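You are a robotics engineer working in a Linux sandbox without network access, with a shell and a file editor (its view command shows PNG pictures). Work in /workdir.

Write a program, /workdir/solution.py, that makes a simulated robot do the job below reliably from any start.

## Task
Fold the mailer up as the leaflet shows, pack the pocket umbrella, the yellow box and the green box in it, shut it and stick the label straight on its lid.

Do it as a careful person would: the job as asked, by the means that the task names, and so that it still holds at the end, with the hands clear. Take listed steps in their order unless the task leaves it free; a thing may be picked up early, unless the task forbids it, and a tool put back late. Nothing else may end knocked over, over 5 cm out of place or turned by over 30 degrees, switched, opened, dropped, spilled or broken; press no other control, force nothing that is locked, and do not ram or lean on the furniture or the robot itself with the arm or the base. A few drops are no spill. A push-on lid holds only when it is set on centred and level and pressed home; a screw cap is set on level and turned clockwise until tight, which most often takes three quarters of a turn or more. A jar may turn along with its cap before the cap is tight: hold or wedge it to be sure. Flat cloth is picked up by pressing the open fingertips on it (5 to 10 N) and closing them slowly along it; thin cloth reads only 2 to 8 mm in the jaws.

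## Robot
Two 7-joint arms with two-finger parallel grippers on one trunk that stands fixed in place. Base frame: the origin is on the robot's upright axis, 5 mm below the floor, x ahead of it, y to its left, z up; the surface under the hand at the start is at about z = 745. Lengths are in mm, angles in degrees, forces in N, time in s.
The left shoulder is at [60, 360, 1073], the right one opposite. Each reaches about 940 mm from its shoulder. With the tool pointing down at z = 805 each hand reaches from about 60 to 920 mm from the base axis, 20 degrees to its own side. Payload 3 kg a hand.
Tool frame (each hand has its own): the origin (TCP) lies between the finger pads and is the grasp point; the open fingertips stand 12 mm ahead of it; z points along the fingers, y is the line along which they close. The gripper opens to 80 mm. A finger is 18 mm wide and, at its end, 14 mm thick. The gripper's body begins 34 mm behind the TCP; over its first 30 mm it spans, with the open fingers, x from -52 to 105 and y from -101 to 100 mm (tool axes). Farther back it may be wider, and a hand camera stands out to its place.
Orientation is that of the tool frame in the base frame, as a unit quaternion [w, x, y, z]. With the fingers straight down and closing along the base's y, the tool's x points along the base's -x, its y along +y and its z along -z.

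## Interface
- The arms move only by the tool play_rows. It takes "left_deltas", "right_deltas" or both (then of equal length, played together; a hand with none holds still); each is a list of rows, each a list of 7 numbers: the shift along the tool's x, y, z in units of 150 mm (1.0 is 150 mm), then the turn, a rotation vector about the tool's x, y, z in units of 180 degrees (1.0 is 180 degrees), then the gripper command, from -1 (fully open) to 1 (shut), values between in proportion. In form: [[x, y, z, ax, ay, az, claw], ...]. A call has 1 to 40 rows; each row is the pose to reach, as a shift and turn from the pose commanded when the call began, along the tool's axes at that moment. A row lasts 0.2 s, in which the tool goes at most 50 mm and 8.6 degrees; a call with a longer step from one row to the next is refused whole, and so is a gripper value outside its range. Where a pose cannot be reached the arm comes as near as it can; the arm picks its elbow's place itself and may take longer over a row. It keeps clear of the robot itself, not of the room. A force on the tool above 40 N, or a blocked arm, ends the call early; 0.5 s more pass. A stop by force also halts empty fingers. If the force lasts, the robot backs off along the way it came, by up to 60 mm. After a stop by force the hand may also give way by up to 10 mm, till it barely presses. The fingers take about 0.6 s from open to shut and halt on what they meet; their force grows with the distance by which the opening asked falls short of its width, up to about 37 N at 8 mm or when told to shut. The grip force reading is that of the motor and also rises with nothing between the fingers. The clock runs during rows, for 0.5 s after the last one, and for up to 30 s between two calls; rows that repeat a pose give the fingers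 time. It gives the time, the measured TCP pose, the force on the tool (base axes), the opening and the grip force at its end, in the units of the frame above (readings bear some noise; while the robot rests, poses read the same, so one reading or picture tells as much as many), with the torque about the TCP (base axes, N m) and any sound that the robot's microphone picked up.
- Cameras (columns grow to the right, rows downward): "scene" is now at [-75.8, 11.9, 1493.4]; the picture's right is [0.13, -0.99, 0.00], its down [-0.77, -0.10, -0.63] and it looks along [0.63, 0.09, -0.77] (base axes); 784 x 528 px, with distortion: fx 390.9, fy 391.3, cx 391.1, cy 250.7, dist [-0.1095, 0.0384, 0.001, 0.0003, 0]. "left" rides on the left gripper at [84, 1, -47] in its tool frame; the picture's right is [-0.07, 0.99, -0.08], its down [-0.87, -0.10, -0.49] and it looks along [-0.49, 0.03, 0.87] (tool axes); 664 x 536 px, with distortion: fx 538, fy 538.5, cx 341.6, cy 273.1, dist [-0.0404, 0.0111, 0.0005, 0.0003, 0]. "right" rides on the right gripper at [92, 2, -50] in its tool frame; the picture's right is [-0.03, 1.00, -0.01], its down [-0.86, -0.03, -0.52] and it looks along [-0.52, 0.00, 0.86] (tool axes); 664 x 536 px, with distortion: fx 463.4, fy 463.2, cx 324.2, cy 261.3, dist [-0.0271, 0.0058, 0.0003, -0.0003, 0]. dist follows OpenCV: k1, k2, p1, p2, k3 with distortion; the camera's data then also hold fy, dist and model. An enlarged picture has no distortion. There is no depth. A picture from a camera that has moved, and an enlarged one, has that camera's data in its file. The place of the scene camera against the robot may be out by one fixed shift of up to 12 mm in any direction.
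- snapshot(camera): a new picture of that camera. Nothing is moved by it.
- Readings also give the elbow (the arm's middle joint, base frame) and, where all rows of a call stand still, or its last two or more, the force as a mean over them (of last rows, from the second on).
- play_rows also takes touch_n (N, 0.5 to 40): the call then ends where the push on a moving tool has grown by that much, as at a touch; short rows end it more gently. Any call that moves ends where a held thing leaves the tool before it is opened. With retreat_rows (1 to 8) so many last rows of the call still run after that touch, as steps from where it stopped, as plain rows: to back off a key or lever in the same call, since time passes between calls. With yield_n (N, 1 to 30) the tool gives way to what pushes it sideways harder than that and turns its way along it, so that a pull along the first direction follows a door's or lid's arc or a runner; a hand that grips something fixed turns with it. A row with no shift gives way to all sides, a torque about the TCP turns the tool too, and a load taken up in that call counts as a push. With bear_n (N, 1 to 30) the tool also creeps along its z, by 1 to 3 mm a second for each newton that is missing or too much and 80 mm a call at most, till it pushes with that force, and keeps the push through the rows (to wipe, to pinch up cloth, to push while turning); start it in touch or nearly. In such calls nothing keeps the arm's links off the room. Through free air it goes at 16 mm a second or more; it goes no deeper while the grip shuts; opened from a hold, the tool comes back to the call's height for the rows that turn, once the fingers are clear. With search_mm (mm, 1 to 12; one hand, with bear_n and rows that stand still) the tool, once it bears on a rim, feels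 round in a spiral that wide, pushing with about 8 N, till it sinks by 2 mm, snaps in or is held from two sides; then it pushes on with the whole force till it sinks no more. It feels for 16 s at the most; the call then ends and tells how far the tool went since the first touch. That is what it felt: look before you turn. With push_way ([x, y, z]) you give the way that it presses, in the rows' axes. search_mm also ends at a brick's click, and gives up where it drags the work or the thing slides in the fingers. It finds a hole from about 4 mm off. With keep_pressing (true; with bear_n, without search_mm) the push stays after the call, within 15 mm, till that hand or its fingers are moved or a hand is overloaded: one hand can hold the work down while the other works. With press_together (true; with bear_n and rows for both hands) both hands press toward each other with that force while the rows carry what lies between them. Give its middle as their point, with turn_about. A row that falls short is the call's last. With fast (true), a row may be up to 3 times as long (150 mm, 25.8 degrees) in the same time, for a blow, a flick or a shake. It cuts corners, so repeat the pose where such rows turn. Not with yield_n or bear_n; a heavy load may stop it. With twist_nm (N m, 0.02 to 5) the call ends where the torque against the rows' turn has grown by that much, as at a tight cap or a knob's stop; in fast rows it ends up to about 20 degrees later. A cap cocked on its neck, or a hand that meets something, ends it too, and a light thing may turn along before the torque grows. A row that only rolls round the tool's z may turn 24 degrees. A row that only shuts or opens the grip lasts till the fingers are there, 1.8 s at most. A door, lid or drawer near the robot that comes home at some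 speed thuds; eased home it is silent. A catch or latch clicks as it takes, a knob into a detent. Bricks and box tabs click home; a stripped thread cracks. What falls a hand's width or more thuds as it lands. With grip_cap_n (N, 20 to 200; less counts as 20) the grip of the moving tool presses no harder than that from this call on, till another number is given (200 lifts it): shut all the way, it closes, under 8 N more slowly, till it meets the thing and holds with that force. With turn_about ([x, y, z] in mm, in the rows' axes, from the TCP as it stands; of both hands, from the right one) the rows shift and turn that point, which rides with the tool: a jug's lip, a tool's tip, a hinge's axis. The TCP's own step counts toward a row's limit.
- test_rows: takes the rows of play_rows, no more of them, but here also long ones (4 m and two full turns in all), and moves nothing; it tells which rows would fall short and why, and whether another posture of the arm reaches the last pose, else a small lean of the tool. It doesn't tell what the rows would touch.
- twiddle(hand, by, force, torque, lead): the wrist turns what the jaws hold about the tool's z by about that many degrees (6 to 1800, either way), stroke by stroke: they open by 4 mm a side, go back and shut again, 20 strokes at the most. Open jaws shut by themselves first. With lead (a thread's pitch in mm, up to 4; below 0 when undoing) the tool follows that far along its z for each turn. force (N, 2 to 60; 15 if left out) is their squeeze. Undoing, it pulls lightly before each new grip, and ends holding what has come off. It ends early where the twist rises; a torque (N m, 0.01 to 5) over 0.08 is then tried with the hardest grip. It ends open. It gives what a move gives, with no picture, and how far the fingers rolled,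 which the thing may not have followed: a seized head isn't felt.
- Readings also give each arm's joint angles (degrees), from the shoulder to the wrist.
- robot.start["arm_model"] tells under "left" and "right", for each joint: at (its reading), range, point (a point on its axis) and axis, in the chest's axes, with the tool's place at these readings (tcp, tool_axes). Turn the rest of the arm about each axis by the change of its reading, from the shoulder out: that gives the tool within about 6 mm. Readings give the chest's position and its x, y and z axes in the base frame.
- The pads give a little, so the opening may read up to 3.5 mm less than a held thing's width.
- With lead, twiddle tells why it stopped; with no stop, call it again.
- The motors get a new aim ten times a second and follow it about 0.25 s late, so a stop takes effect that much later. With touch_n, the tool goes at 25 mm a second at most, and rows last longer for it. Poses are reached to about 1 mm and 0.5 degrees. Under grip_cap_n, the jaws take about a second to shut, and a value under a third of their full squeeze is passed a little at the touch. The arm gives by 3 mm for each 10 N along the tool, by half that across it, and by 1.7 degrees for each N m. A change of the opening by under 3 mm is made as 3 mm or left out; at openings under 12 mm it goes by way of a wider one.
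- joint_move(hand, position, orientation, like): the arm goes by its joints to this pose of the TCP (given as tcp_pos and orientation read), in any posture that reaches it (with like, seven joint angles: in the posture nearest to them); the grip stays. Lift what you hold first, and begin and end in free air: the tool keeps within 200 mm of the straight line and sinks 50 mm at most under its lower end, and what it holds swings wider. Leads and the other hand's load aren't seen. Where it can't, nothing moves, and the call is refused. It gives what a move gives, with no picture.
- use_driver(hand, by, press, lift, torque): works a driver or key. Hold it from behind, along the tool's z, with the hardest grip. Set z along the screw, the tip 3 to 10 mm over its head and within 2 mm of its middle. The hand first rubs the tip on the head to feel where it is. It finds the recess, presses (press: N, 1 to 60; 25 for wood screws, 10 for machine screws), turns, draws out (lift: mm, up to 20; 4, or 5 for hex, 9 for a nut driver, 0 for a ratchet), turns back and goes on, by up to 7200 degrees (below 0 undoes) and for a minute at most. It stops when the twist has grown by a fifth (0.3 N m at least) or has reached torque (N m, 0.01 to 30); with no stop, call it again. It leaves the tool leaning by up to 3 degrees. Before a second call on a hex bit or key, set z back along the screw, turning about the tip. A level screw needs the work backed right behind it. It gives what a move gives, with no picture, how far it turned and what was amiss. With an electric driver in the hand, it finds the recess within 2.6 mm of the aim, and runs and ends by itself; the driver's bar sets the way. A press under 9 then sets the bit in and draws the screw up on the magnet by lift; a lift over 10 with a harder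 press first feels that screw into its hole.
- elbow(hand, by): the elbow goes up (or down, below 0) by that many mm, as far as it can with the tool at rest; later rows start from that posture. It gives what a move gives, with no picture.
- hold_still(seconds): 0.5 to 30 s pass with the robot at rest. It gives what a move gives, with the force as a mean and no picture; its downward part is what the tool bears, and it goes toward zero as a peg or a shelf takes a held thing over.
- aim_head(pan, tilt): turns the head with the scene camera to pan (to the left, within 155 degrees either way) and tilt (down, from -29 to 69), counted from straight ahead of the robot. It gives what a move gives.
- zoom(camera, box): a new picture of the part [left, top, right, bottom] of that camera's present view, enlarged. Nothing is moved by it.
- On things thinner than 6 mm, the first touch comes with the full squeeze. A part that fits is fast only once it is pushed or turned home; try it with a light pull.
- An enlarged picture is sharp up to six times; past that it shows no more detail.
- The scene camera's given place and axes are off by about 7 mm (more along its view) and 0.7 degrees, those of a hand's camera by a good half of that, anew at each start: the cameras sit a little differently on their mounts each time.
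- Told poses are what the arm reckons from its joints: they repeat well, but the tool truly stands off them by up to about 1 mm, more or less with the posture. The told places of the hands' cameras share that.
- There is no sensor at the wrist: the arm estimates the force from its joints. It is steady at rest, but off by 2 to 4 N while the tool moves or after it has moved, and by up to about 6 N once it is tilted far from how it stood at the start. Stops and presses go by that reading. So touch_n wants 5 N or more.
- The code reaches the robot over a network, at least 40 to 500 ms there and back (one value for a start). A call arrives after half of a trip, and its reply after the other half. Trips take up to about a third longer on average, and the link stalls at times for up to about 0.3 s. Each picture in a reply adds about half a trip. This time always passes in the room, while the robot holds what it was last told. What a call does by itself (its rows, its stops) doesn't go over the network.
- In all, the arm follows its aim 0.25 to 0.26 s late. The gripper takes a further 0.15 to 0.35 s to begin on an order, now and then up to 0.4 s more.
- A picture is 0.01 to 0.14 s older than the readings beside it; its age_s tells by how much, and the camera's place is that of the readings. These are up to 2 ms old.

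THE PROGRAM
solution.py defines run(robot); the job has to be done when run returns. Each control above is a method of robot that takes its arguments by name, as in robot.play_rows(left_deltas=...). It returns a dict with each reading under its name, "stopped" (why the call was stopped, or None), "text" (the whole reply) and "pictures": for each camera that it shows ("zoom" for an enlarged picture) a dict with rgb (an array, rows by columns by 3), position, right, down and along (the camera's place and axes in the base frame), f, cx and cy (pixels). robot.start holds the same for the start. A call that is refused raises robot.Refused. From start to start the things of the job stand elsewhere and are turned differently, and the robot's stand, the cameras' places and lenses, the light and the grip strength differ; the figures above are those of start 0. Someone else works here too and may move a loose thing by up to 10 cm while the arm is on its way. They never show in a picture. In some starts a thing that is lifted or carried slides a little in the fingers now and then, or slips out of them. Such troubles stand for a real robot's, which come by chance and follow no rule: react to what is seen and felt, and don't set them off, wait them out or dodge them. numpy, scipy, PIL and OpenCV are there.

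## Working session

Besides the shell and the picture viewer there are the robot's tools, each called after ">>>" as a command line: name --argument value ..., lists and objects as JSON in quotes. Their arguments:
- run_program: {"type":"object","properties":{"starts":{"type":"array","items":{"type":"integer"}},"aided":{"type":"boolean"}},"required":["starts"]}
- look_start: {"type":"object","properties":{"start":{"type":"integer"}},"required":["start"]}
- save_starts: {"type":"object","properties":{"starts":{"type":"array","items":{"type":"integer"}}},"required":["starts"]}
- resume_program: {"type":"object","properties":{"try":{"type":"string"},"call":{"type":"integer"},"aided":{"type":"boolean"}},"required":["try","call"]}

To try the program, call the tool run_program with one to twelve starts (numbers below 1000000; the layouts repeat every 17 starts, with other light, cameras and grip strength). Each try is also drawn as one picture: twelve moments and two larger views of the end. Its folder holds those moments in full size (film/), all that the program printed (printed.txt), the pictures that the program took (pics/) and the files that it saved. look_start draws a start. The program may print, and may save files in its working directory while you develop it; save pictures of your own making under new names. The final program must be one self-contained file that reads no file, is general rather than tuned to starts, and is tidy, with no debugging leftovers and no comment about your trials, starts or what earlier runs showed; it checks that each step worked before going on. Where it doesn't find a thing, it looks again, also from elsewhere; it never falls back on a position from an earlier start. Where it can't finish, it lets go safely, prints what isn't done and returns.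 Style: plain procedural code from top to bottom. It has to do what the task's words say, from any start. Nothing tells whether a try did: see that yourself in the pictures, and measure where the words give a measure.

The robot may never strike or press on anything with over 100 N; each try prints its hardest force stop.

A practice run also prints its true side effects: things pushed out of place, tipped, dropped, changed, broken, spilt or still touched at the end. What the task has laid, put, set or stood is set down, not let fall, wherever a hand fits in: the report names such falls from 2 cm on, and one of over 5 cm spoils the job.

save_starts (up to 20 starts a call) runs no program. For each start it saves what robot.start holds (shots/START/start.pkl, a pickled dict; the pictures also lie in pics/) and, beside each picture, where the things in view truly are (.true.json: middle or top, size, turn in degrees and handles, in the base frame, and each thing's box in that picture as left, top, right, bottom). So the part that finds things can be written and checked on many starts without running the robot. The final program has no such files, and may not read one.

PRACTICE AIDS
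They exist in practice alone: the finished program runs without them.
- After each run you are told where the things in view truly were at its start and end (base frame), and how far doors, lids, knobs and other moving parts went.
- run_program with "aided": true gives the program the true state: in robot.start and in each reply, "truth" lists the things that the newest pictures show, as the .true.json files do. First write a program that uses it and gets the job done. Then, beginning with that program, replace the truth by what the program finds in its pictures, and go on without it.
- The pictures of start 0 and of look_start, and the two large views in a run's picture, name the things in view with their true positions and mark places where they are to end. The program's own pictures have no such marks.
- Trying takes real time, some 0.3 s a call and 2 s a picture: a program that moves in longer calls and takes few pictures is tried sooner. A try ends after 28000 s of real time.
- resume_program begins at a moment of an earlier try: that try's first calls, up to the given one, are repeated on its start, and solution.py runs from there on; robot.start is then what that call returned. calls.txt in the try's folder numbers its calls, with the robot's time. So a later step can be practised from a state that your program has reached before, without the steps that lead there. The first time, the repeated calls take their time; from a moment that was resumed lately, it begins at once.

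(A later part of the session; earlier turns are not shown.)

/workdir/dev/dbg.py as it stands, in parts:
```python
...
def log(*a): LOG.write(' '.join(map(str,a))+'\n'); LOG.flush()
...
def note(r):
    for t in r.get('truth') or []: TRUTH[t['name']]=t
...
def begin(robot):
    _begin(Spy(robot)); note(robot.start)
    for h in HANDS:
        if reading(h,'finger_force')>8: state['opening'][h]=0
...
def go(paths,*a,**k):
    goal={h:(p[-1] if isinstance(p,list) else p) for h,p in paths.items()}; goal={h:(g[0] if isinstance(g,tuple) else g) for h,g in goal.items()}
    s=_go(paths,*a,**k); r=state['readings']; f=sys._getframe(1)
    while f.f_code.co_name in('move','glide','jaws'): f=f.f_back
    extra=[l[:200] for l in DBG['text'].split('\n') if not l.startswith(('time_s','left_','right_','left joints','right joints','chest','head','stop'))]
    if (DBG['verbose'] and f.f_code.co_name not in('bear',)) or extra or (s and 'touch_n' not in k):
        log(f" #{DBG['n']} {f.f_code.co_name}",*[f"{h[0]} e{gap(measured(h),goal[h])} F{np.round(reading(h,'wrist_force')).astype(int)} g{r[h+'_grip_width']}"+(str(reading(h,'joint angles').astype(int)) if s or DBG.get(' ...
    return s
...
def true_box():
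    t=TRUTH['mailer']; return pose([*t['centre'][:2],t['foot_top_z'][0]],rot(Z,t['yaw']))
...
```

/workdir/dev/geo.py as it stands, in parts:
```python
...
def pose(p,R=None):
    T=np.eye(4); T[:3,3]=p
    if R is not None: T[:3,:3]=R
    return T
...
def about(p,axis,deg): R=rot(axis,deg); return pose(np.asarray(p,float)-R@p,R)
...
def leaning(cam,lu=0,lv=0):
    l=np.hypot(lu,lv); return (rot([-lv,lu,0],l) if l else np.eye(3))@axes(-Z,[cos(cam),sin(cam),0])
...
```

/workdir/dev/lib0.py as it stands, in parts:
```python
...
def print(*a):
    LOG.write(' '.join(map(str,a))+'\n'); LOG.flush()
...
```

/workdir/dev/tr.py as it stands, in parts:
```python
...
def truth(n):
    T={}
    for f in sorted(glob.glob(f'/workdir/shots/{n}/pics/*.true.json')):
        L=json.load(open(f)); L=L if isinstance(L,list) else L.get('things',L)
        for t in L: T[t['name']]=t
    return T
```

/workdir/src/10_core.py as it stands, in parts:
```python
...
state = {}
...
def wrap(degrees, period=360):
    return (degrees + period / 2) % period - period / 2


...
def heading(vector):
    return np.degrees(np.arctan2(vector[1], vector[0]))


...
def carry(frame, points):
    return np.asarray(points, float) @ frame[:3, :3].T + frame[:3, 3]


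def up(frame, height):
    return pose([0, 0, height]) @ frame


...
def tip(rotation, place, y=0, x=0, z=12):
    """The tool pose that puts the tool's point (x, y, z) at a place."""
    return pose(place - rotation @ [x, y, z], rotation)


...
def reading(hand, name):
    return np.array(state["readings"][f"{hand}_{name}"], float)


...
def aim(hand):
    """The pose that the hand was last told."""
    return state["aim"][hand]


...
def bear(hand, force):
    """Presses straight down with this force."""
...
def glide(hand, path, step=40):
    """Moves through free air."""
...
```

```bash
cd /workdir; cat dev/geo.py; cat dev/off.py dev/tr.py dev/lay.py dev/mont.py
```

```text
# offline kinematics, collision model and drawing
import numpy as np, pickle, cv2
from PIL import Image
from scipy.spatial import ConvexHull
from scipy.spatial.transform import Rotation as Rot
X,Y,Z=np.eye(3)
def unit(v): v=np.asarray(v,float); return v/np.linalg.norm(v)
def rot(axis,deg): return Rot.from_rotvec(unit(axis)*np.radians(deg)).as_matrix()
def pose(p,R=None):
    T=np.eye(4); T[:3,3]=p
    if R is not None: T[:3,:3]=R
    return T
def axes(z,x):
    z=unit(z); x=np.asarray(x,float); x=unit(x-z*(x@z)); return np.column_stack([x,np.cross(z,x),z])
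def tip(R,p,y,x=0,z=12): return pose(np.asarray(p,float)-R@[x,y,z],R)
def sin(a): return np.sin(np.radians(a))
def cos(a): return np.cos(np.radians(a))
def up(T,d): return pose([0,0,d])@T
def ap(T,P): return np.asarray(P,float)@T[:3,:3].T+T[:3,3]
def about(p,axis,deg): R=rot(axis,deg); return pose(np.asarray(p,float)-R@p,R)
def between(A,B,s):
    rv=Rot.from_matrix(A[:3,:3].T@B[:3,:3]).as_rotvec()
    return pose(A[:3,3]*(1-s)+B[:3,3]*s,A[:3,:3]@Rot.from_rotvec(rv*s).as_matrix())
inv=np.linalg.inv
DOWN=axes([0,0,-1],[-1,0,0])
AM=pickle.load(open('/workdir/shots/0/start.pkl','rb'))['arm_model']
def rod(a,t):
    K=np.array([[0,-a[2],a[1]],[a[2],0,-a[0]],[-a[1],a[0],0]]); return np.eye(3)+np.sin(t)*K+(1-np.cos(t))*K@K
def fk(h,q):
    m=AM[h]; R=np.eye(3); t=np.array([0,0,1073.]); P=[];A=[]
    for i in range(7):
        p=np.array(m['point'][i]); a=np.array(m['axis'][i]); P.append(R@p+t); A.append(R@a)
        Q=rod(a,np.radians(q[i]-m['at'][i])); t=t+R@(p-Q@p); R=R@Q
    return pose(R@m['tcp']+t,R@np.array(m['tool_axes']).T),np.array(P),np.array(A)
QREF=np.array([10,10,0,120,0,50,-45.])
def ik(h,T,q0=None,n=60,pull=0.0):
    lo,hi=np.array(AM[h]['range']).T; q=np.array(AM[h]['at'] if q0 is None else q0,float)
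    for k in range(n):
        F,P,A=fk(h,q); e=np.r_[(T[:3,3]-F[:3,3])/300,Rot.from_matrix(T[:3,:3]@F[:3,:3].T).as_rotvec()]
        if np.linalg.norm(e)<1e-3 and k: break
        J=np.vstack([np.cross(A,F[:3,3]-P).T/300,A.T]); w=np.ones(7)
        for _ in range(2):
            Jw=J*w; dq=w*(Jw.T@np.linalg.solve(Jw@Jw.T+1e-3*np.eye(6),e))
            w=np.where(((q>=hi-1)&(dq>0))|((q<=lo+1)&(dq<0)),0,w)
            if w.all(): break
        dq=np.degrees(dq); q=np.clip(q+dq*min(1,15/max(1e-9,np.abs(dq).max())),lo+1,hi-1)
    return q,np.linalg.norm(e)*300
def follow(h,Ts,q=None):
    q=np.array(AM[h]['at'] if q is None else q,float); out=[]
    for T in Ts:
        A=fk(h,q)[0]; n=int(max(np.linalg.norm(A[:3,3]-T[:3,3])/60,np.degrees(Rot.from_matrix(A[:3,:3].T@T[:3,:3]).magnitude())/12))+1
        for j in range(n): q,e=ik(h,between(A,T,(j+1)/n),q,25)
        out.append((q,e))
    return out
def margin(h,q):
    lo,hi=np.array(AM[h]['range']).T; return np.minimum(q-lo,hi-q).min()
def box(x,y,z): return [(a,b,c) for a in x for b in y for c in z]
def cyl(r,z0,z1): return [(r*cos(a),r*sin(a),z) for a in range(0,360,30) for z in (z0,z1)]
class Body:
    def __init__(s,name,pts,step=6):
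        pts=np.array(pts,float); H=ConvexHull(pts); s.name=name; s.eq=np.unique(np.round(H.equations,5),axis=0); s.v=pts[H.vertices]; s.tri=pts[H.simplices]; s.n=H.equations[:,:3]
        S=[]
        for a,b,c in s.tri:
            k=int(max(np.linalg.norm(a-b),np.linalg.norm(a-c),np.linalg.norm(b-c))/step)+1
            S+=[a+(b-a)*i/k+(c-a)*j/k for i in range(k+1) for j in range(k+1-i)]
        S=np.array(S); _,ix=np.unique(np.round(S/(step*.7)),axis=0,return_index=True); s.s=np.vstack([s.v,S[ix]])
        s.c=s.v.mean(0); s.r=np.linalg.norm(s.v-s.c,axis=1).max()
    def sd(s,P): return (P@s.eq[:,:3].T+s.eq[:,3]).max(1)
FINGER=Body('finger',box((-8,8),(0,12.5),(12,))+box((-9,9),(0,14),(9,))+box((-10.5,10.5),(0,26),(-22,-34)),3)
PARTS=[Body('body',box((-16,16),(-95,95),(-34,))+box((-19,19),(-101,101),(-42,))+box((-24,24),(-101,101),(-103,))+box((-32,32),(-30,30),(-90,-103))),
 Body('box',box((-52,-18),(-23,23),(-42,-80))),Body('cam',box((75,105),(-14,14),(-34,-64))),Body('stalk',box((30,),(-5,5),(-80,-92))+box((80,),(-5,5),(-50,-62))),
 Body('wrist',cyl(45,-100,-155)+box((-30,30),(-88,88),(-105,-135)),10),Body('link6',cyl(52,-155,-255),12)]
def hand(T,g): return [(FINGER,T@pose([0,g/2,0])),(FINGER,T@pose([0,-g/2,0],rot(Z,180)))]+[(b,T) for b in PARTS]
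FORE=Body('fore',cyl(58,-50,440),25); UPPER=Body('upper',cyl(65,-60,380),25)
def arm(h,q):
    F,P,A=fk(h,q); f=lambda a,b:pose(a,axes(b-a,[.3,.5,.8]))
    return [(FORE,f(P[4],P[3])),(UPPER,f(P[3],P[0]))]
def plate(name,poly):
    b=Body(name,[(u,v,w) for u,v in poly for w in (0,3)],40); P=np.array(poly,float)
    b.s=np.array([[*(a+(c-a)*t),w] for a,c in zip(P,np.roll(P,-1,0)) for t in np.linspace(0,1,int(np.linalg.norm(c-a)/5)+2)[:-1] for w in (0,3)]); return b
def rect(u0,u1,v0,v1): return [(u0,v0),(u1,v0),(u1,v1),(u0,v1)]
PAN={'base':(None,None,None,rect(-103.3,103.3,-61.6,61.6)),'front':('base',(0,-61.6),-X,rect(-100,100,-120.5,-61.6)),'back':('base',(0,61.6),X,rect(-100,100,61.6,119.6)),
 'lid':('back',(0,119.6),X,rect(-93,93,119.6,239)),'flap':('lid',(0,239),X,[(-88.5,239),(88.5,239),(88.5,270),(82,285),(66,291.5),(-66,291.5),(-82,285),(-88.5,270)])}
for s,n in ((1,'R'),(-1,'L')):
    m=lambda P,t=1:[(s*u,t*v) for u,v in P]; ear=[(100,66),(155,66),(158.5,69.5),(158.5,103),(134,117),(100,119.5)]
    PAN['fe'+n]=('front',(s*100,0),-s*Y,m(ear,-1)); PAN['be'+n]=('back',(s*100,0),-s*Y,m(ear))
    PAN['wing'+n]=('lid',(s*91.7,0),-s*Y,m([(92,122),(102,123.5),(112,128),(120,135),(128,145),(136,158),(142,172),(142,216),(92,233)]))
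    PAN['out'+n]=('base',(s*103.3,0),-s*Y,m(rect(103.3,161.3,-63.5,63.5))); PAN['top'+n]=('out'+n,(s*161.3,0),-s*Y,m(rect(161.3,168,-60,60)))
    PAN['in'+n]=('top'+n,(s*168,0),-s*Y,m([(168,-60),(225,-57),(225,57),(168,60)]))
PB={n:plate(n,p[3]) for n,p in PAN.items()}
def frames(M=np.eye(4),**a):
    F={'base':M}
    for n,(par,p,ax,_) in PAN.items():
        if par: F[n]=F[par]@about([*p,1.5],ax,a.get(n,a.get(n[:-1],0)))
    return F
def blank(M=np.eye(4),**a): return [(PB[n],T) for n,T in frames(M,**a).items()]
def dist(A,B,lim=25):
    out={}
    for a,Ta in A:
        for b,Tb in B:
            if np.linalg.norm(ap(Ta,a.c)-ap(Tb,b.c))>a.r+b.r+lim: continue
            D=inv(Tb)@Ta; d=min(b.sd(ap(D,a.s)).min(),a.sd(ap(inv(D),b.s)).min())
            if d<lim: k=a.name+'/'+b.name; out[k]=round(float(min(d,out.get(k,99))),1)
    return out
def low(A): return min((round(float(ap(T,b.v)[:,2].min()),1),b.name) for b,T in A if b.name!='finger')
def draw(items,view=(1,1.6,-1),centre=(0,0,60),scale=1.2,size=(520,440),text=''):
    d=unit(view); r=unit(np.cross(d,Z)) if abs(d[2])<.99 else X; dn=np.cross(d,r); W,H=size
    im=np.full((H,W,3),255,'u1'); zb=np.full((H,W),1e9); idb=np.zeros((H,W),int)
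    for k,(b,T) in enumerate(items):
        col=np.array((200,160,110) if b.name in PAN else (90,90,220) if b.name=='finger' else (190,190,190))
        if b.name[:2] in('fe','be','wi','fl'): col=np.array((230,120,90))
        for t,n in zip(ap(T,b.tri)-centre,b.n@T[:3,:3].T):
            if n@d>-1e-3: continue
            p=np.c_[W/2+scale*t@r,H/2+scale*t@dn]; m=np.zeros((H,W),'u1'); cv2.fillConvexPoly(m,np.round(p*8).astype('i4'),1,shift=3)
            yy,xx=np.nonzero(m); z=(n@t[0]-(n@r)*(xx-W/2)/scale-(n@dn)*(yy-H/2)/scale)/(n@d); z=np.clip(z,(t@d).min(),(t@d).max()); ok=z<zb[yy,xx]
            zb[yy[ok],xx[ok]]=z[ok]; im[yy[ok],xx[ok]]=col*(.65+.35*abs(n@unit([.3,-.5,.8]))); idb[yy[ok],xx[ok]]=k+1
    im[1:][idb[1:]!=idb[:-1]]=40; im[:,1:][idb[:,1:]!=idb[:,:-1]]=40
    if abs(d[2])<.01: y=int(H/2+scale*centre[2]); cv2.line(im,(0,y),(W,y),(0,150,0))
    cv2.putText(im,text,(4,14),0,.45,(0,0,0)); return im
def show(ims,cols=3):
    ims=list(ims); ims+=[ims[0]*0+255]*(-len(ims)%cols)
    Image.fromarray(np.vstack([np.hstack(ims[i:i+cols]) for i in range(0,len(ims),cols)])).save('/workdir/pics/v.png')
def leaning(cam,lu=0,lv=0):
    l=np.hypot(lu,lv); return (rot([-lv,lu,0],l) if l else np.eye(3))@axes(-Z,[cos(cam),sin(cam),0])
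np.set_printoptions(precision=0,suppress=True,linewidth=200)
# load src for offline use, with geo as G
import sys,glob; sys.path.insert(0,'/workdir/dev')
import geo as G
for f in sorted(glob.glob('/workdir/src/*.py')): exec(open(f).read())
def check(hand,path,q=None):
    out=G.follow(hand,[p[0] if isinstance(p,tuple) else p for p in path],q); sh=np.array([60,-360*SIDE[hand],1073])
    d=[norm(G.fk(hand,q)[1][4]-sh) for q,e in out]
    return f"err {max(e for q,e in out):.0f} margin {min(G.margin(hand,q) for q,e in out):.0f} wrist {min(d):.0f}-{max(d):.0f} q0 {out[0][0]} q1 {out[-1][0]}"
import json,glob
def truth(n):
    T={}
    for f in sorted(glob.glob(f'/workdir/shots/{n}/pics/*.true.json')):
        L=json.load(open(f)); L=L if isinstance(L,list) else L.get('things',L)
        for t in L: T[t['name']]=t
    return T
exec(open('lib0.py').read())
import cv2,json,glob,builtins
outs=[]
for n in range(17):
    s=pickle.load(open(f'../shots/{n}/start.pkl','rb')); T={}
    for f in glob.glob(f'../shots/{n}/pics/*.true.json'):
        for t in json.load(open(f))['things']: T[t['name']]=t
    c=s['pictures']['scene']; k=.27; zt=T['mailer']['foot_top_z'][0]
    Yg,Xg=np.meshgrid(np.arange(740,-740,-1/k),np.arange(1100,130,-1/k))
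    p=project(c,np.stack([Xg,Yg,Xg*0+zt],-1)).astype('f4')
    im=cv2.remap(c['rgb'],p[...,0],p[...,1],cv2.INTER_LINEAR); im=(255*np.clip(im/np.percentile(im,97),0,1)**.8).astype('u1')
    px=lambda P:(int((740-P[1])*k),int((1100-P[0])*k))
    for name,col in (('pocket umbrella',(0,0,255)),('yellow box',(255,255,0)),('green box',(0,255,0)),('label feeder',(255,0,0)),('mailer',(255,0,255))):
        if name not in T: continue
        t=T[name]; R=rot(Z,t['yaw']); pts=[px(t['centre']+R@[a*t['size'][0]/2,b*t['size'][1]/2,0]) for a,b in ((1,1),(1,-1),(-1,-1),(-1,1))]
        cv2.polylines(im,[np.array(pts)],True,col,1)
    for x in range(200,1001,200):
        for y in range(-600,601,200): cv2.circle(im,px((x,y)),2 if (x,y)==(400,0) else 1,(0,255,255),-1)
    cv2.putText(im,str(n),(4,20),0,.6,(255,255,0),2); outs.append(im)
outs+=[outs[0]*0]*3
Image.fromarray(np.vstack([np.hstack(outs[i:i+4]) for i in range(0,20,4)])).save('../pics/v.png')
#!/usr/bin/env python3
import sys,glob,os
from PIL import Image,ImageDraw
import numpy as np
# usage: mont.py [-r run] [-c cols] [-w width] names...
a=sys.argv[1:]; run=sorted(glob.glob('/workdir/runs/*'),key=os.path.getmtime)[-1]; cols=3; w=520
while a and a[0][0]=='-':
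    if a[0]=='-r': run=sorted(glob.glob('/workdir/runs/'+a[1]+'*'))[0]
    if a[0]=='-c': cols=int(a[1])
    if a[0]=='-w': w=int(a[1])
    a=a[2:]
fs=[f for n in a for f in sorted(glob.glob(n if n.startswith('/') else f'{run}/{n}.png'))]
if not fs: Image.new("RGB",(8,8)).save("/workdir/pics/v.png"); sys.exit("no pictures")
ims=[Image.open(f).convert('RGB') for f in fs]; ims=[i.resize((w,int(i.height*w/i.width)),Image.LANCZOS) for i in ims]
h=max(i.height for i in ims); cols=min(cols,len(ims)); W=Image.new('RGB',(w*cols,h*((len(ims)+cols-1)//cols)))
for k,(i,f) in enumerate(zip(ims,fs)):
    x=np.asarray(i).astype(float); x=255*np.clip(x/np.percentile(x,99.5),0,1)**0.8; i=Image.fromarray(x.astype('uint8'))
    ImageDraw.Draw(i).text((4,4),os.path.basename(f)[:-4],fill=(255,255,0)); W.paste(i,(w*(k%cols),h*(k//cols)))
W.save('/workdir/pics/v.png'); print(run,len(fs))
```

```bash
cd /workdir; ls runs | tail -30; cat shots/0/pics/000_scene.true.json | head -c 3500; grep -l cage dev/e*.py; cat dev/e5.py | head -30
```

```text
049_start14
050_start14
051_start14
052_start14
053_start14
054_start14
055_start14
056_start14
057_start14
058_start14
059_start14
060_start14
061_start14
062_start14
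063_start14
064_start14
065_start14
066_start14
067_start14
068_start14
069_start14
070_start14
071_start14
072_start14
073_start14
074_start14
075_start14
076_start14
077_start14
078_start14
{"time_s": 0.0, "things": [{"name": "mailer", "centre": [448.0, 7.0, 746.0], "size": [206.0, 123.0, 3.0], "yaw": -98.0, "tilt": 0, "foot_top_z": [745.0, 748.0], "box": [376, 256, 474, 318]}, {"name": "pocket umbrella", "centre": [624.0, 366.0, 758.0], "size": [147.0, 49.0, 26.0], "yaw": 28.0, "tilt": 0, "foot_top_z": [745.0, 771.0], "box": [285, 193, 312, 238]}, {"name": "mailer inside", "top": [452.0, 7.0, 748.0], "size": [162.0, 96.0], "yaw": -98.0}, {"name": "yellow box", "centre": [503.0, -313.0, 757.0], "size": [65.0, 37.0, 23.0], "yaw": -140.0, "tilt": 0, "foot_top_z": [745.0, 768.0], "box": [547, 262, 581, 293]}, {"name": "green box", "centre": [476.0, 403.0, 757.0], "size": [71.0, 37.0, 24.0], "yaw": 157.0, "tilt": 0, "foot_top_z": [745.0, 769.0], "box": [251, 242, 283, 273]}, {"name": "label", "centre": [656.0, -280.0, 820.0], "size": [60.0, 90.0, 0.0], "yaw": -130.0, "tilt": 0, "foot_top_z": [819.0, 821.0], "box": [529, 198, 569, 227]}, {"name": "mailer right back ear", "centre": [520.0, -131.0, 746.0], "handles": [[513.0, -152.0, 746.0]], "moves": "turns", "axis": [-0.99, 0.13, 0.0], "pivot": [525.0, -104.0, 746.0], "now": 0.0, "shut_open": [90.0, 0.0], "box": [473, 256, 498, 277]}, {"name": "label feeder", "centre": [685.0, -305.0, 782.0], "size": [120.0, 118.0, 75.0], "yaw": -130.0, "tilt": 0, "foot_top_z": [745.0, 820.0], "box": [520, 183, 589, 246]}, {"name": "mailer right lid wing", "centre": [612.0, -129.0, 746.0], "handles": [[623.0, -150.0, 746.0]], "moves": "turns", "axis": [-0.99, 0.13, 0.0], "pivot": [612.0, -107.0, 746.0], "now": 0.0, "shut_open": [90.0, 0.0],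 "box": [473, 222, 497, 254]}, {"name": "mailer right inner wall", "centre": [422.0, -188.0, 746.0], "handles": [[419.0, -208.0, 746.0]], "moves": "turns", "axis": [-0.99, 0.13, 0.0], "pivot": [426.0, -159.0, 746.0], "now": 0.0, "shut_open": [90.0, 0.0], "box": [496, 281, 526, 329]}, {"name": "mailer right wall top", "centre": [426.0, -156.0, 746.0], "moves": "turns", "axis": [-0.99, 0.13, 0.0], "pivot": [427.0, -153.0, 746.0], "now": 0.0, "shut_open": [90.0, 0.0], "box": [493, 280, 501, 323]}, {"name": "mailer right outer wall", "centre": [430.0, -124.0, 746.0], "moves": "turns", "axis": [-0.99, 0.13, 0.0], "pivot": [434.0, -95.0, 746.0], "now": 0.0, "shut_open": [90.0, 0.0], "box": [467, 273, 499, 325]}, {"name": "mailer left inner wall", "centre": [474.0, 202.0, 746.0], "handles": [[476.0, 223.0, 746.0]], "moves": "turns", "axis": [0.99, -0.13, 0.0], "pivot": [470.0, 174.0, 746.0], "now": 0.0, "shut_open": [90.0, 0.0], "box": [327, 249, 366, 291]}, {"name": "mailer left wall top", "centre": [469.0, 171.0, 746.0], "moves": "turns", "axis": [0.99, -0.13, 0.0], "pivot": [469.0, 167.0, 746.0], "now": 0.0, "shut_open": [90.0, 0.0], "box": [350, 253, 367, 291]}, {"name": "mailer left outer wall", "centre": [465.0, 139.0, 746.0], "moves": "turns", "axis": [0.99, -0.13, 0.0], "pivot": [461.0, 110.0, 746.0], "now": 0.0, "shut_open": [90.0, 0.0], "box": [352, 252, 391, 298]}, {"name": "mailer back wall", "centre": [538.0, -5.0, 746.0], "moves": "turns", "axis": [-0.13, -0.99, 0.0], "pivot": [509.0, -1.0, 746.0], "now": -0.0, "shut_open": [90.0, 0.0], "box": [392, 240, 477, 274]}]}def run(robot):
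    init(robot)
    P=np.array([450,75,760]); see(None,P,150)
    go(left=pose([0,0,100])@S['cmd']['left'],right=pose([0,0,60])@S['cmd']['right'],quiet=True)
    go(right=pose([500,-300,950],DOWN),quiet=True); see(None,P,150)
    M=mailer_true(); zt=M[2,3]
    def A(a,r=42,u=-35):
        b=np.radians(a); d=np.array([0,-np.cos(b),np.sin(b)])
        return M@pose(np.array([u,-61.6,1.5])+r*d,axes(-d,[1,0,0]))
    go(left=[A(55,100),A(55)],grip=24); go(left=[A(55)]*2,grip=0)
    def tq(): print('   tq',S['last']['left_wrist_torque'])
    for i,a in enumerate([70,90,107,90,70,60,107,120,130,70,130,70,130,55,130,55,130,55,130]):
        last=55 if i==0 else last
        go(left=[A(b) for b in np.linspace(last,a,int(abs(a-last)/5)+2)[1:]],step=10); tq(); see(f'b{i:02d}',P,150); last=a
        if i in(8,10,12,14,18):
            go(left=[A(b) for b in np.linspace(a,80,10)],step=10,quiet=True); go(left=[A(80)]*2,grip=40,quiet=True); see(None,P,150); go(left=[A(80)]*2,grip=0,quiet=True); last=80
```

```bash
cd /workdir/dev; python3 lay.py; cat e8.py; echo ------; cat e9.py; echo -----; cat e10.py
```

```text
def tip(R,p,y,x=0,z=12):
    return pose(np.asarray(p,float)-R@[x,y,z],R)
def run(robot):
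    init(robot)
    M=pose([449,9,745.4],rot([0,0,1],-98))
    RL=axes([0,0,-1],[-1,0,0])
    R=rot([1,0,0],5)@RL
    def at(r,a,drop=0): return M@tip(R,[-40,-61.6-r*np.cos(np.radians(a)),1.5+r*np.sin(np.radians(a))-drop],-15)
    go(left=at(55,0,0.5),step=1)
    see('a0',M[:3,3],200)
    for a,r,d in [(3,54.5,.3),(6,54,.3),(10,53.5,.3),(20,53,.3),(35,52,.3),(50,53,2),(70,57,8),(90,58,12)]:
        go(left=at(r,a,d),step=2); see('b%03d'%a,M[:3,3],200)
    for a in (110,130,145,160,170):
        go(left=at(46,a),step=4); see('b%03d'%a,M[:3,3],200)
    go(left=[at(46,a) for a in (150,130,110,90,70)]+[at(80,60)],step=8); see('c',M[:3,3],200)
------
def scoop(F,name,D,steps):
    M=mailer_true()@F
    RL=axes([0,0,-1],[-1,0,0])
    T0=M@pose([0,-64,.7],rot(X,3.5)@RL)@pose([0,40,-12])
    go(left=up(T0,30),grip=80,quiet=True)
    if name not in S:
        T=touch('left',T0); S[name]=T[2,3]-T0[2,3]; print('touch',S[name],S['last']['left_wrist_force'])
        go(left=up(T0,8),quiet=True)
    M=up(M,S[name])
    T0=M@pose([0,-64,.5],rot(X,1.8)@RL)@pose([0,40,-12])
    go(left=up(T0,4),quiet=True,step=10)
    go(left=up(T0,-D),step=2,quiet=True)
    def at(a,g):
        h=.5+58.5*sin(a); ph=np.degrees(np.arcsin((h-3)/(g+12.5*(h>3))))
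        return M@tip(rot(X,-ph)@RL,[0,-57*cos(a),h-D],-g/2),g
    go(left=(up(T0,-D),66))
    go(left=[at(a,g) for a,g in steps]); see(name+str(D),M[:3,3],200)
    go(left=(up(S['cmd']['left'],40),80),quiet=True); see('x',M[:3,3],200)
def run(robot):
    init(robot)
    st=[(3,63),(8,60),(13,57),(18,54),(23,51)]
    for D in (3,4.5,6,8):
        scoop(pose([-40,-61.6,0]),'w',D,st)
    for D in (3,4.5,6,8):
        scoop(pose([-100,-86,0],rot(Z,-90)),'e',D,st)
-----
def look(h,P,d,dist,name,half):
    # aim hand h's camera at P from direction d
    c=S.get('cam'+h) or S['robot'].start['pictures'][h]
def run(robot):
    init(robot)
    c=robot.start['pictures']['right']; T=measured('right'); C=np.linalg.inv(T)@pose(c['position'],np.column_stack([c['right'],c['down'],c['along']]))
    C[:3,:3]=Rot.from_matrix(C[:3,:3]).as_matrix()
    P=np.array([480,60,900.])
    cam=pose(P+[0,-150,0],axes([0,1,0],[-1,0,0]))
    go(left=pose(P+[0,0,10],axes([0,0,-1],[0,1,0])),grip=14)
    jmove('right',cam@np.linalg.inv(C))
    for name,x in (('a',[0,1,0]),('b',[-1,1,0]),('c',[-1,0,0])):
        go(left=pose(P+[0,0,10],axes([0,0,-1],x)),grip=14 if name!='b' else 30)
        c=snap('right'); p=project(c,P); snap('right',name,[p[0]-80,p[1]-65,p[0]+80,p[1]+65])
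```

View /workdir/pics/v.png

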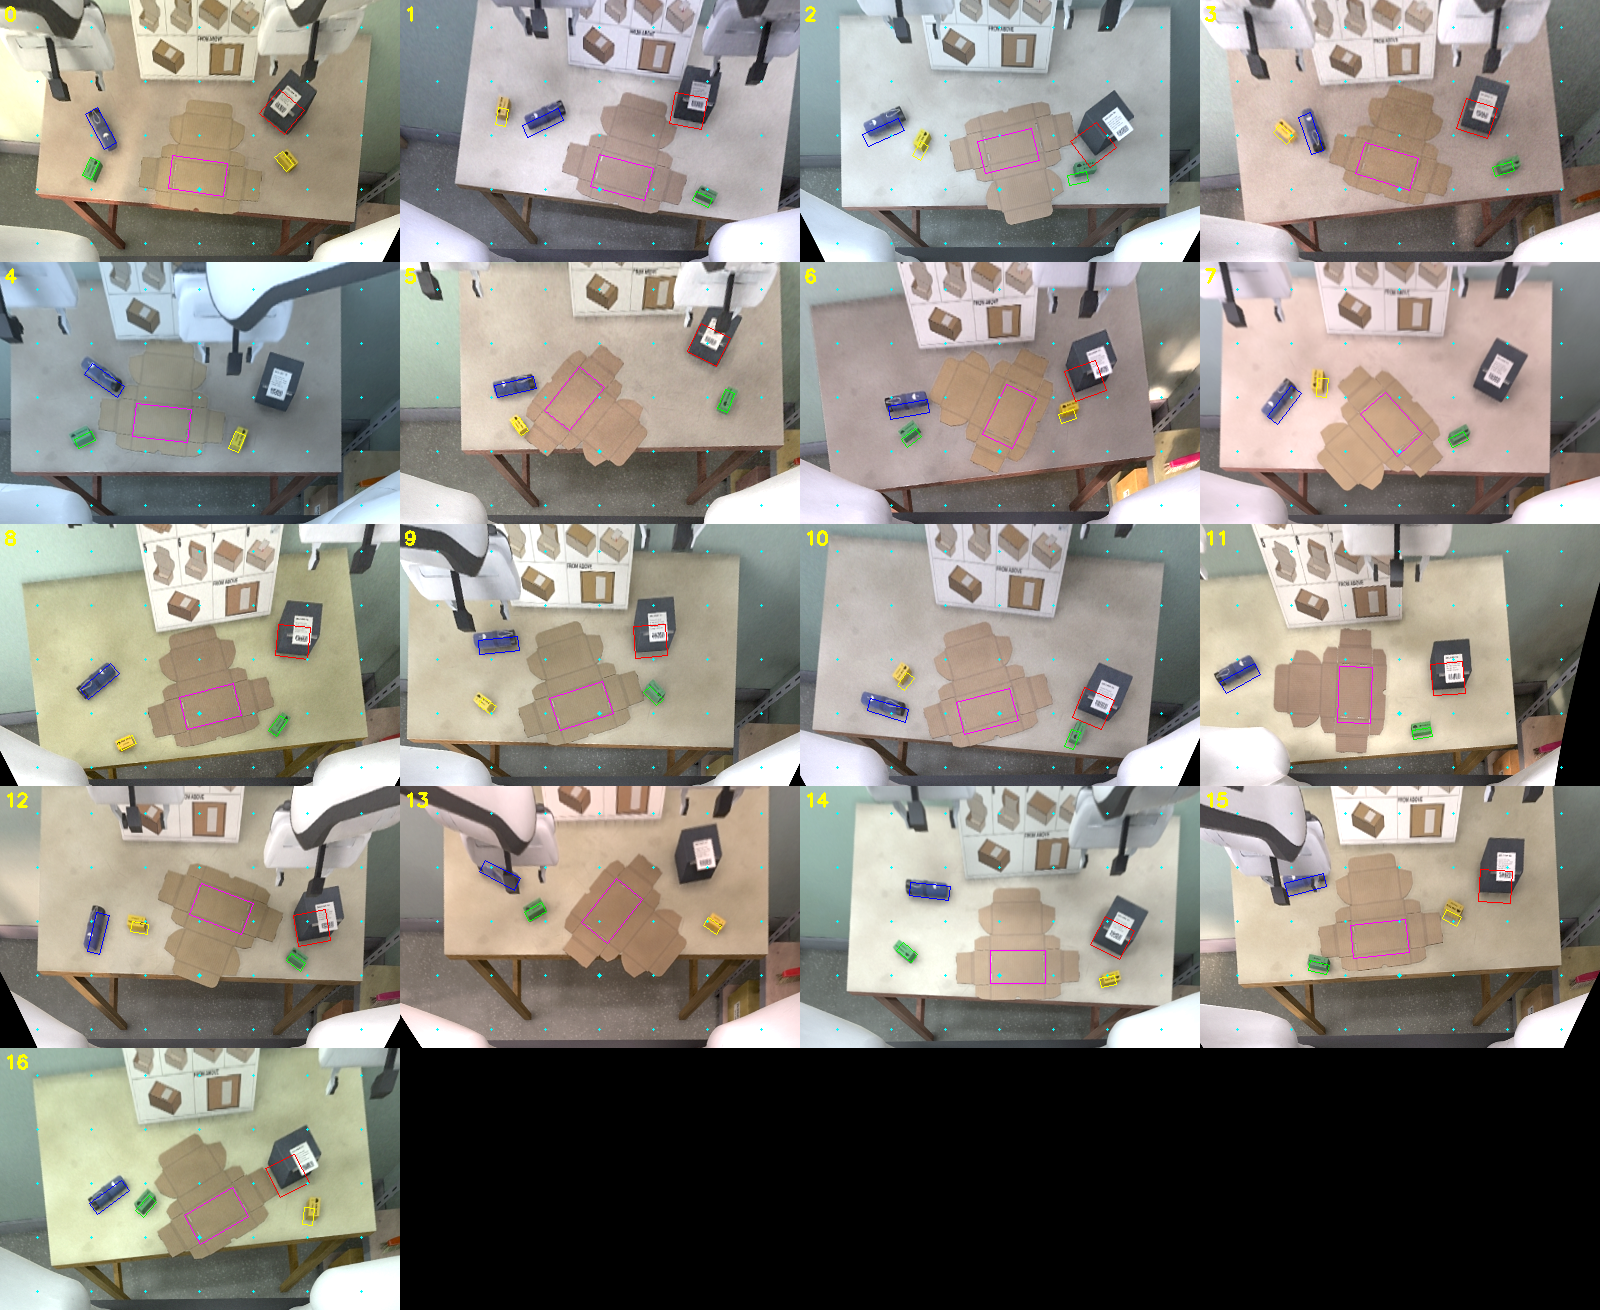

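>>> save_starts --starts '[17,19,28,1011]'

```text
shots/17: start.pkl, pics/000_scene.true.json, pics/000_right.true.json, pics/000_left.true.json
shots/19: start.pkl, pics/000_scene.true.json, pics/000_right.true.json, pics/000_left.true.json
shots/28: start.pkl, pics/000_scene.true.json, pics/000_right.true.json, pics/000_left.true.json
shots/1011: start.pkl, pics/000_scene.true.json, pics/000_right.true.json, pics/000_left.true.json
```

```bash
cd /workdir/dev; cat > t13.py <<'E'
from tr import truth
for n in (0,17,2,19,11,28,1011%17,1011):
    T=truth(n); print(n,[(k[:6],T[k]['centre'],T[k]['size'],T[k]['yaw']) for k in('mailer','pocket umbrella','yellow box','green box','label') if k in T])
E
python3 t13.py | sed 's/\.0//g'
cat > e24.py <<'E'
def now():
    note(state['robot'].snapshot(camera='scene')); return true_box()
def run(robot):
    begin(robot); DBG['verbose']=False
    M=now(); h='left'
    for force,step,turn in((6,20,8),(12,20,8),(6,8,3),(20,40,8),(4,20,8)):
        for d,a in(([0,0,0],30),([0,0,0],-30),([40,0,0],0),([-40,0,0],0)):
            c=carry(M,[0,45,3]); g=tip(leaning(135),c)
            glide(h,[(up(g,12),80)]); go({h:up(g,-8)},3,touch_n=5); bear(h,force); F=reading(h,'wrist_force')
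            A=aim(h); go({h:pose(d)@about(c,Z,a)@A},step,turn); F2=reading(h,'wrist_force')
            go({h:up(aim(h),15)})
            N=now(); log(force,step,turn,d,a,'->',carry(N,[0,45,3])-c,round(wrap(heading(N[:3,0])-heading(M[:3,0])),1),'F',F,F2,'z',round(A[2,3]-g[2,3],1)); M=N
E
./mk e24
```

```text
0 [('mailer', [448, 7, 746], [206, 123, 3], -98), ('pocket', [624, 366, 758], [147, 49, 26], 28), ('yellow', [503, -313, 757], [65, 37, 23], -140), ('green ', [476, 403, 757], [71, 37, 24], 157), ('label', [656, -280, 820], [60, 90, 0], -130)]
17 [('mailer', [448, 7, 746], [206, 123, 3], -98), ('pocket', [624, 366, 758], [147, 49, 26], 28), ('yellow', [503, -313, 757], [65, 37, 23], -140), ('green ', [476, 403, 757], [71, 37, 24], 157), ('label', [656, -280, 820], [60, 90, 0], -130)]
2 [('mailer', [541, -32, 748], [206, 123, 3], 103), ('pocket', [609, 430, 760], [147, 49, 26], -65), ('yellow', [541, 294, 758], [60, 35, 22], 149), ('green ', [438, -290, 758], [72, 37, 23], -79), ('label', [534, -370, 822], [60, 90, 0], -53)]
19 [('mailer', [541, -32, 748], [206, 123, 3], 103), ('pocket', [609, 430, 760], [147, 49, 26], -65), ('yellow', [541, 294, 758], [60, 35, 22], 149), ('green ', [438, -290, 758], [72, 37, 23], -79), ('label', [534, -370, 822], [60, 90, 0], -53)]
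11 [('mailer', [467, 166, 743], [206, 123, 3], -2), ('pocket', [528, 591, 754], [147, 49, 26], 119), ('green ', [323, -83, 753], [69, 35, 24], -81), ('label', [490, -182, 816], [60, 90, 0], -85)]
28 [('mailer', [467, 166, 743], [206, 123, 3], -2), ('pocket', [529, 591, 754], [147, 49, 26], 119), ('yellow', [287, 550, 753], [66, 38, 23], -53), ('green ', [323, -83, 753], [69, 35, 24], -81), ('label', [490, -182, 816], [60, 90, 0], -85)]
8 [('mailer', [424, -41, 732], [206, 123, 3], -76), ('pocket', [516, 371, 743], [147, 49, 26], 130), ('yellow', [290, 270, 741], [59, 34, 21], -67), ('green ', [353, -289, 742], [70, 36, 23], 146), ('label', [626, -342, 806], [60, 90, 0], -96)]
1011 [('mailer', [424, -41, 732], [206, 123, 3], -76), ('pocket', [516, 371, 743], [147, 49, 26], 130), ('yellow', [290, 270, 741], [59, 34, 21], -67), ('green ', [353, -289, 742], [70, 36, 23], 146), ('label', [626, -342, 806], [60, 90, 0], -96)]
```

>>> run_program --starts '[3,8]' --aided true

```text
start 3: the program ran to its end; ended at 154 s after 138 calls; force stops 3, the hardest at 40 N; side effects: none; picture: runs/080_start3/film.png
truly, at the start (base frame, mm): mailer middle [485.0, 46.0, 743.0], turned -107.0 degrees; pocket umbrella middle [605.0, 329.0, 754.0], turned -161.0 degrees; mailer inside top [489.0, 45.0, 744.0], turned -107.0 degrees; yellow box middle [603.0, 430.0, 753.0], turned -132.0 degrees; green box middle [474.0, -385.0, 754.0], turned 108.0 degrees; label middle [623.0, -274.0, 816.0], turned -108.0 degrees; mailer right back ear middle [534.0, -102.0, 743.0], turned to 0.0 degrees (shut 90.0, open 0.0); mailer right inner wall middle [429.0, -142.0, 743.0], turned to 0.0 degrees (shut 90.0, open 0.0); mailer left inner wall middle [542.0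, 234.0, 743.0], turned to 0.0 degrees (shut 90.0, open 0.0); mailer right wall top middle [438.0, -112.0, 743.0], turned to 0.0 degrees (shut 90.0, open 0.0); mailer left wall top middle [533.0, 204.0, 743.0], turned to 0.0 degrees (shut 90.0, open 0.0); mailer right outer wall middle [447.0, -81.0, 743.0], turned to 0.0 degrees (shut 90.0, open 0.0); mailer left front ear middle [436.0, 193.0, 743.0], turned to -0.0 degrees (shut 90.0, open 0.0); mailer left outer wall middle [523.0, 173.0, 743.0], turned to 0.0 degrees (shut 90.0, open 0.0); mailer right lid wing middle [626.0, -115.0, 743.0], turned to 0.0 degrees (shut 90.0, open 0.0); label feeder middle [660.0, -286.0, 779.0], turned -108.0 degrees
truly, at the end (base frame, mm): mailer middle [446.0, 73.0, 743.0], turned -110.0 degrees; pocket umbrella middle [605.0, 329.0, 754.0], turned -161.0 degrees; mailer inside top [450.0, 72.0, 744.0], turned -110.0 degrees; yellow box middle [603.0, 430.0, 753.0], turned -132.0 degrees; green box middle [474.0, -385.0, 754.0], turned 108.0 degrees; label middle [623.0, -274.0, 816.0], turned -108.0 degrees; mailer back wall middle [531.0, 42.0, 743.0], turned to -0.0 degrees (shut 90.0, open 0.0); mailer front wall middle [362.0, 105.0, 743.0], turned to 0.0 degrees (shut 90.0, open 0.0); mailer right outer wall middle [400.0, -51.0, 743.0], turned to 0.0 degrees (shut 90.0, open 0.0); mailer right back ear middle [486.0, -77.0, 743.0], turned to 0.3 degrees (shut 90.0, open 0.0); mailer left outer wall middle [492.0, 198.0, 743.0], turned to 0.0 degrees (shut 90.0, open 0.0); mailer right wall top middle [389.0, -81.0, 743.0], turned to 0.0 degrees (shut 90.0, open 0.0); mailer left back ear middle [574.0, 162.0, 743.0], turned to 0.1 degrees (shut 90.0, open 0.0);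 mailer right front ear middle [318.0, -15.0, 743.0], turned to 0.1 degrees (shut 90.0, open 0.0); mailer lid middle [615.0, 11.0, 743.0], turned to 0.0 degrees (shut 90.0, open 0.0); mailer left front ear middle [407.0, 224.0, 743.0], turned to 0.0 degrees (shut 90.0, open 0.0)
truly, parts that move: mailer right back ear turns from 90 (shut) to 0 (open) degrees: 0 at the start, 0 to 0.3 on the way, 0.3 at the end; mailer right inner wall turns from 90 (shut) to 0 (open) degrees: 0 at the start, 0 to 0 on the way, 0 at the end; mailer left inner wall turns from 90 (shut) to 0 (open) degrees: 0 at the start, 0 to 0 on the way, 0 at the end; mailer right wall top turns from 90 (shut) to 0 (open) degrees: 0 at the start, 0 to 0 on the way, 0 at the end; mailer left wall top turns from 90 (shut) to 0 (open) degrees: 0 at the start, 0 to 0 on the way, -0 at the end; mailer right outer wall turns from 90 (shut) to 0 (open) degrees: 0 at the start, 0 to 0.1 on the way, 0 at the end; mailer left front ear turns from 90 (shut) to 0 (open) degrees: -0 at the start, -0 to -0 on the way, 0 at the end; mailer left outer wall turns from 90 (shut) to 0 (open) degrees: 0 at the start, 0 to 0 on the way, 0 at the end

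start 8: the program ran to its end; ended at 166 s after 136 calls; force stops 4, the hardest at 44 N; side effects: none; picture: runs/080_start8/film.png
truly, at the start (base frame, mm): mailer middle [424.0, -41.0, 732.0], turned -76.0 degrees; pocket umbrella middle [516.0, 371.0, 743.0], turned 130.0 degrees; mailer inside top [428.0, -40.0, 734.0], turned -76.0 degrees; yellow box middle [290.0, 270.0, 741.0], turned -67.0 degrees; green box middle [353.0, -289.0, 742.0], turned 146.0 degrees; label middle [626.0, -342.0, 806.0], turned -96.0 degrees; label feeder middle [664.0, -346.0, 768.0], turned -96.0 degrees; mailer right inner wall middle [473.0, -232.0, 732.0], turned to 0.0 degrees (shut 90.0, open 0.0); mailer left lid wing middle [572.0, 113.0, 732.0], turned to 0.0 degrees (shut 90.0, open 0.0); mailer right wall top middle [465.0, -201.0, 732.0], turned to 0.0 degrees (shut 90.0, open 0.0); mailer right outer wall middle [457.0, -170.0, 732.0], turned to 0.0 degrees (shut 90.0, open 0.0); mailer right back ear middle [542.0, -143.0, 732.0], turned to 0.0 degrees (shut 90.0, open 0.0); mailer left back ear middle [480.0, 104.0, 732.0], turned to 0.0 degrees (shut 90.0, open 0.0); mailer right front ear middle [369.0, -186.0, 732.0], turned to -0.0 degrees (shut 90.0, open 0.0); mailer tuck flap middle [681.0, 24.0, 732.0], turned to -0.0 degrees (shut 90.0, open 0.0); mailer right lid wing middle [627.0, -107.0, 732.0], turned to 0.0 degrees (shut 90.0, open 0.0)
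truly, at the end (base frame, mm): mailer middle [374.0, -14.0, 732.0], turned -77.0 degrees; pocket umbrella middle [516.0, 371.0, 743.0], turned 130.0 degrees; mailer inside top [378.0, -13.0, 734.0], turned -77.0 degrees; yellow box middle [290.0, 270.0, 741.0], turned -67.0 degrees; green box middle [353.0, -289.0, 742.0], turned 146.0 degrees; label middle [626.0, -342.0, 806.0], turned -96.0 degrees; mailer back wall middle [462.0, 6.0, 732.0], turned to -0.0 degrees (shut 90.0, open 0.0); mailer front wall middle [286.0, -34.0, 732.0], turned to 0.1 degrees (shut 90.0, open 0.0); mailer left outer wall middle [344.0, 115.0, 732.0], turned to 0.0 degrees (shut 90.0, open 0.0); mailer right outer wall middle [404.0, -143.0, 732.0], turned to 0.0 degrees (shut 90.0, open 0.0); mailer left back ear middle [432.0, 130.0, 732.0], turned to 0.1 degrees (shut 90.0, open 0.0); mailer right back ear middle [490.0, -118.0, 732.0], turned to 0.1 degrees (shut 90.0, open 0.0); mailer left wall top middle [337.0, 147.0, 732.0], turned to -0.0 degrees (shut 90.0, open 0.0); mailer left front ear middle [258.0, 90.0, 732.0], turned to 0.0 degrees (shut 90.0, open 0.0); mailer lid middle [549.0, 26.0, 732.0], turned to 0.0 degrees (shut 90.0, open 0.0); mailer right front ear middle [316.0, -158.0, 732.0], turned to 0.1 degrees (shut 90.0, open 0.0)
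truly, parts that move: mailer right inner wall turns from 90 (shut) to 0 (open) degrees: 0 at the start, 0 to 0 on the way, 0 at the end; mailer left lid wing turns from 90 (shut) to 0 (open) degrees: 0 at the start, 0 to 0 on the way, 0 at the end; mailer right wall top turns from 90 (shut) to 0 (open) degrees: 0 at the start, 0 to 0 on the way, -0 at the end; mailer right outer wall turns from 90 (shut) to 0 (open) degrees: 0 at the start, 0 to 0 on the way, 0 at the end; mailer right back ear turns from 90 (shut) to 0 (open) degrees: 0 at the start, 0 to 0.1 on the way, 0.1 at the end; mailer left back ear turns from 90 (shut) to 0 (open) degrees: 0 at the start, 0 to 0.1 on the way, 0.1 at the end; mailer right front ear turns from 90 (shut) to 0 (open) degrees: -0 at the start, -0 to 0.1 on the way, 0.1 at the end; mailer tuck flap turns from 90 (shut) to 0 (open) degrees: -0 at the start, -0 to -0 on the way, -0 at the end
```

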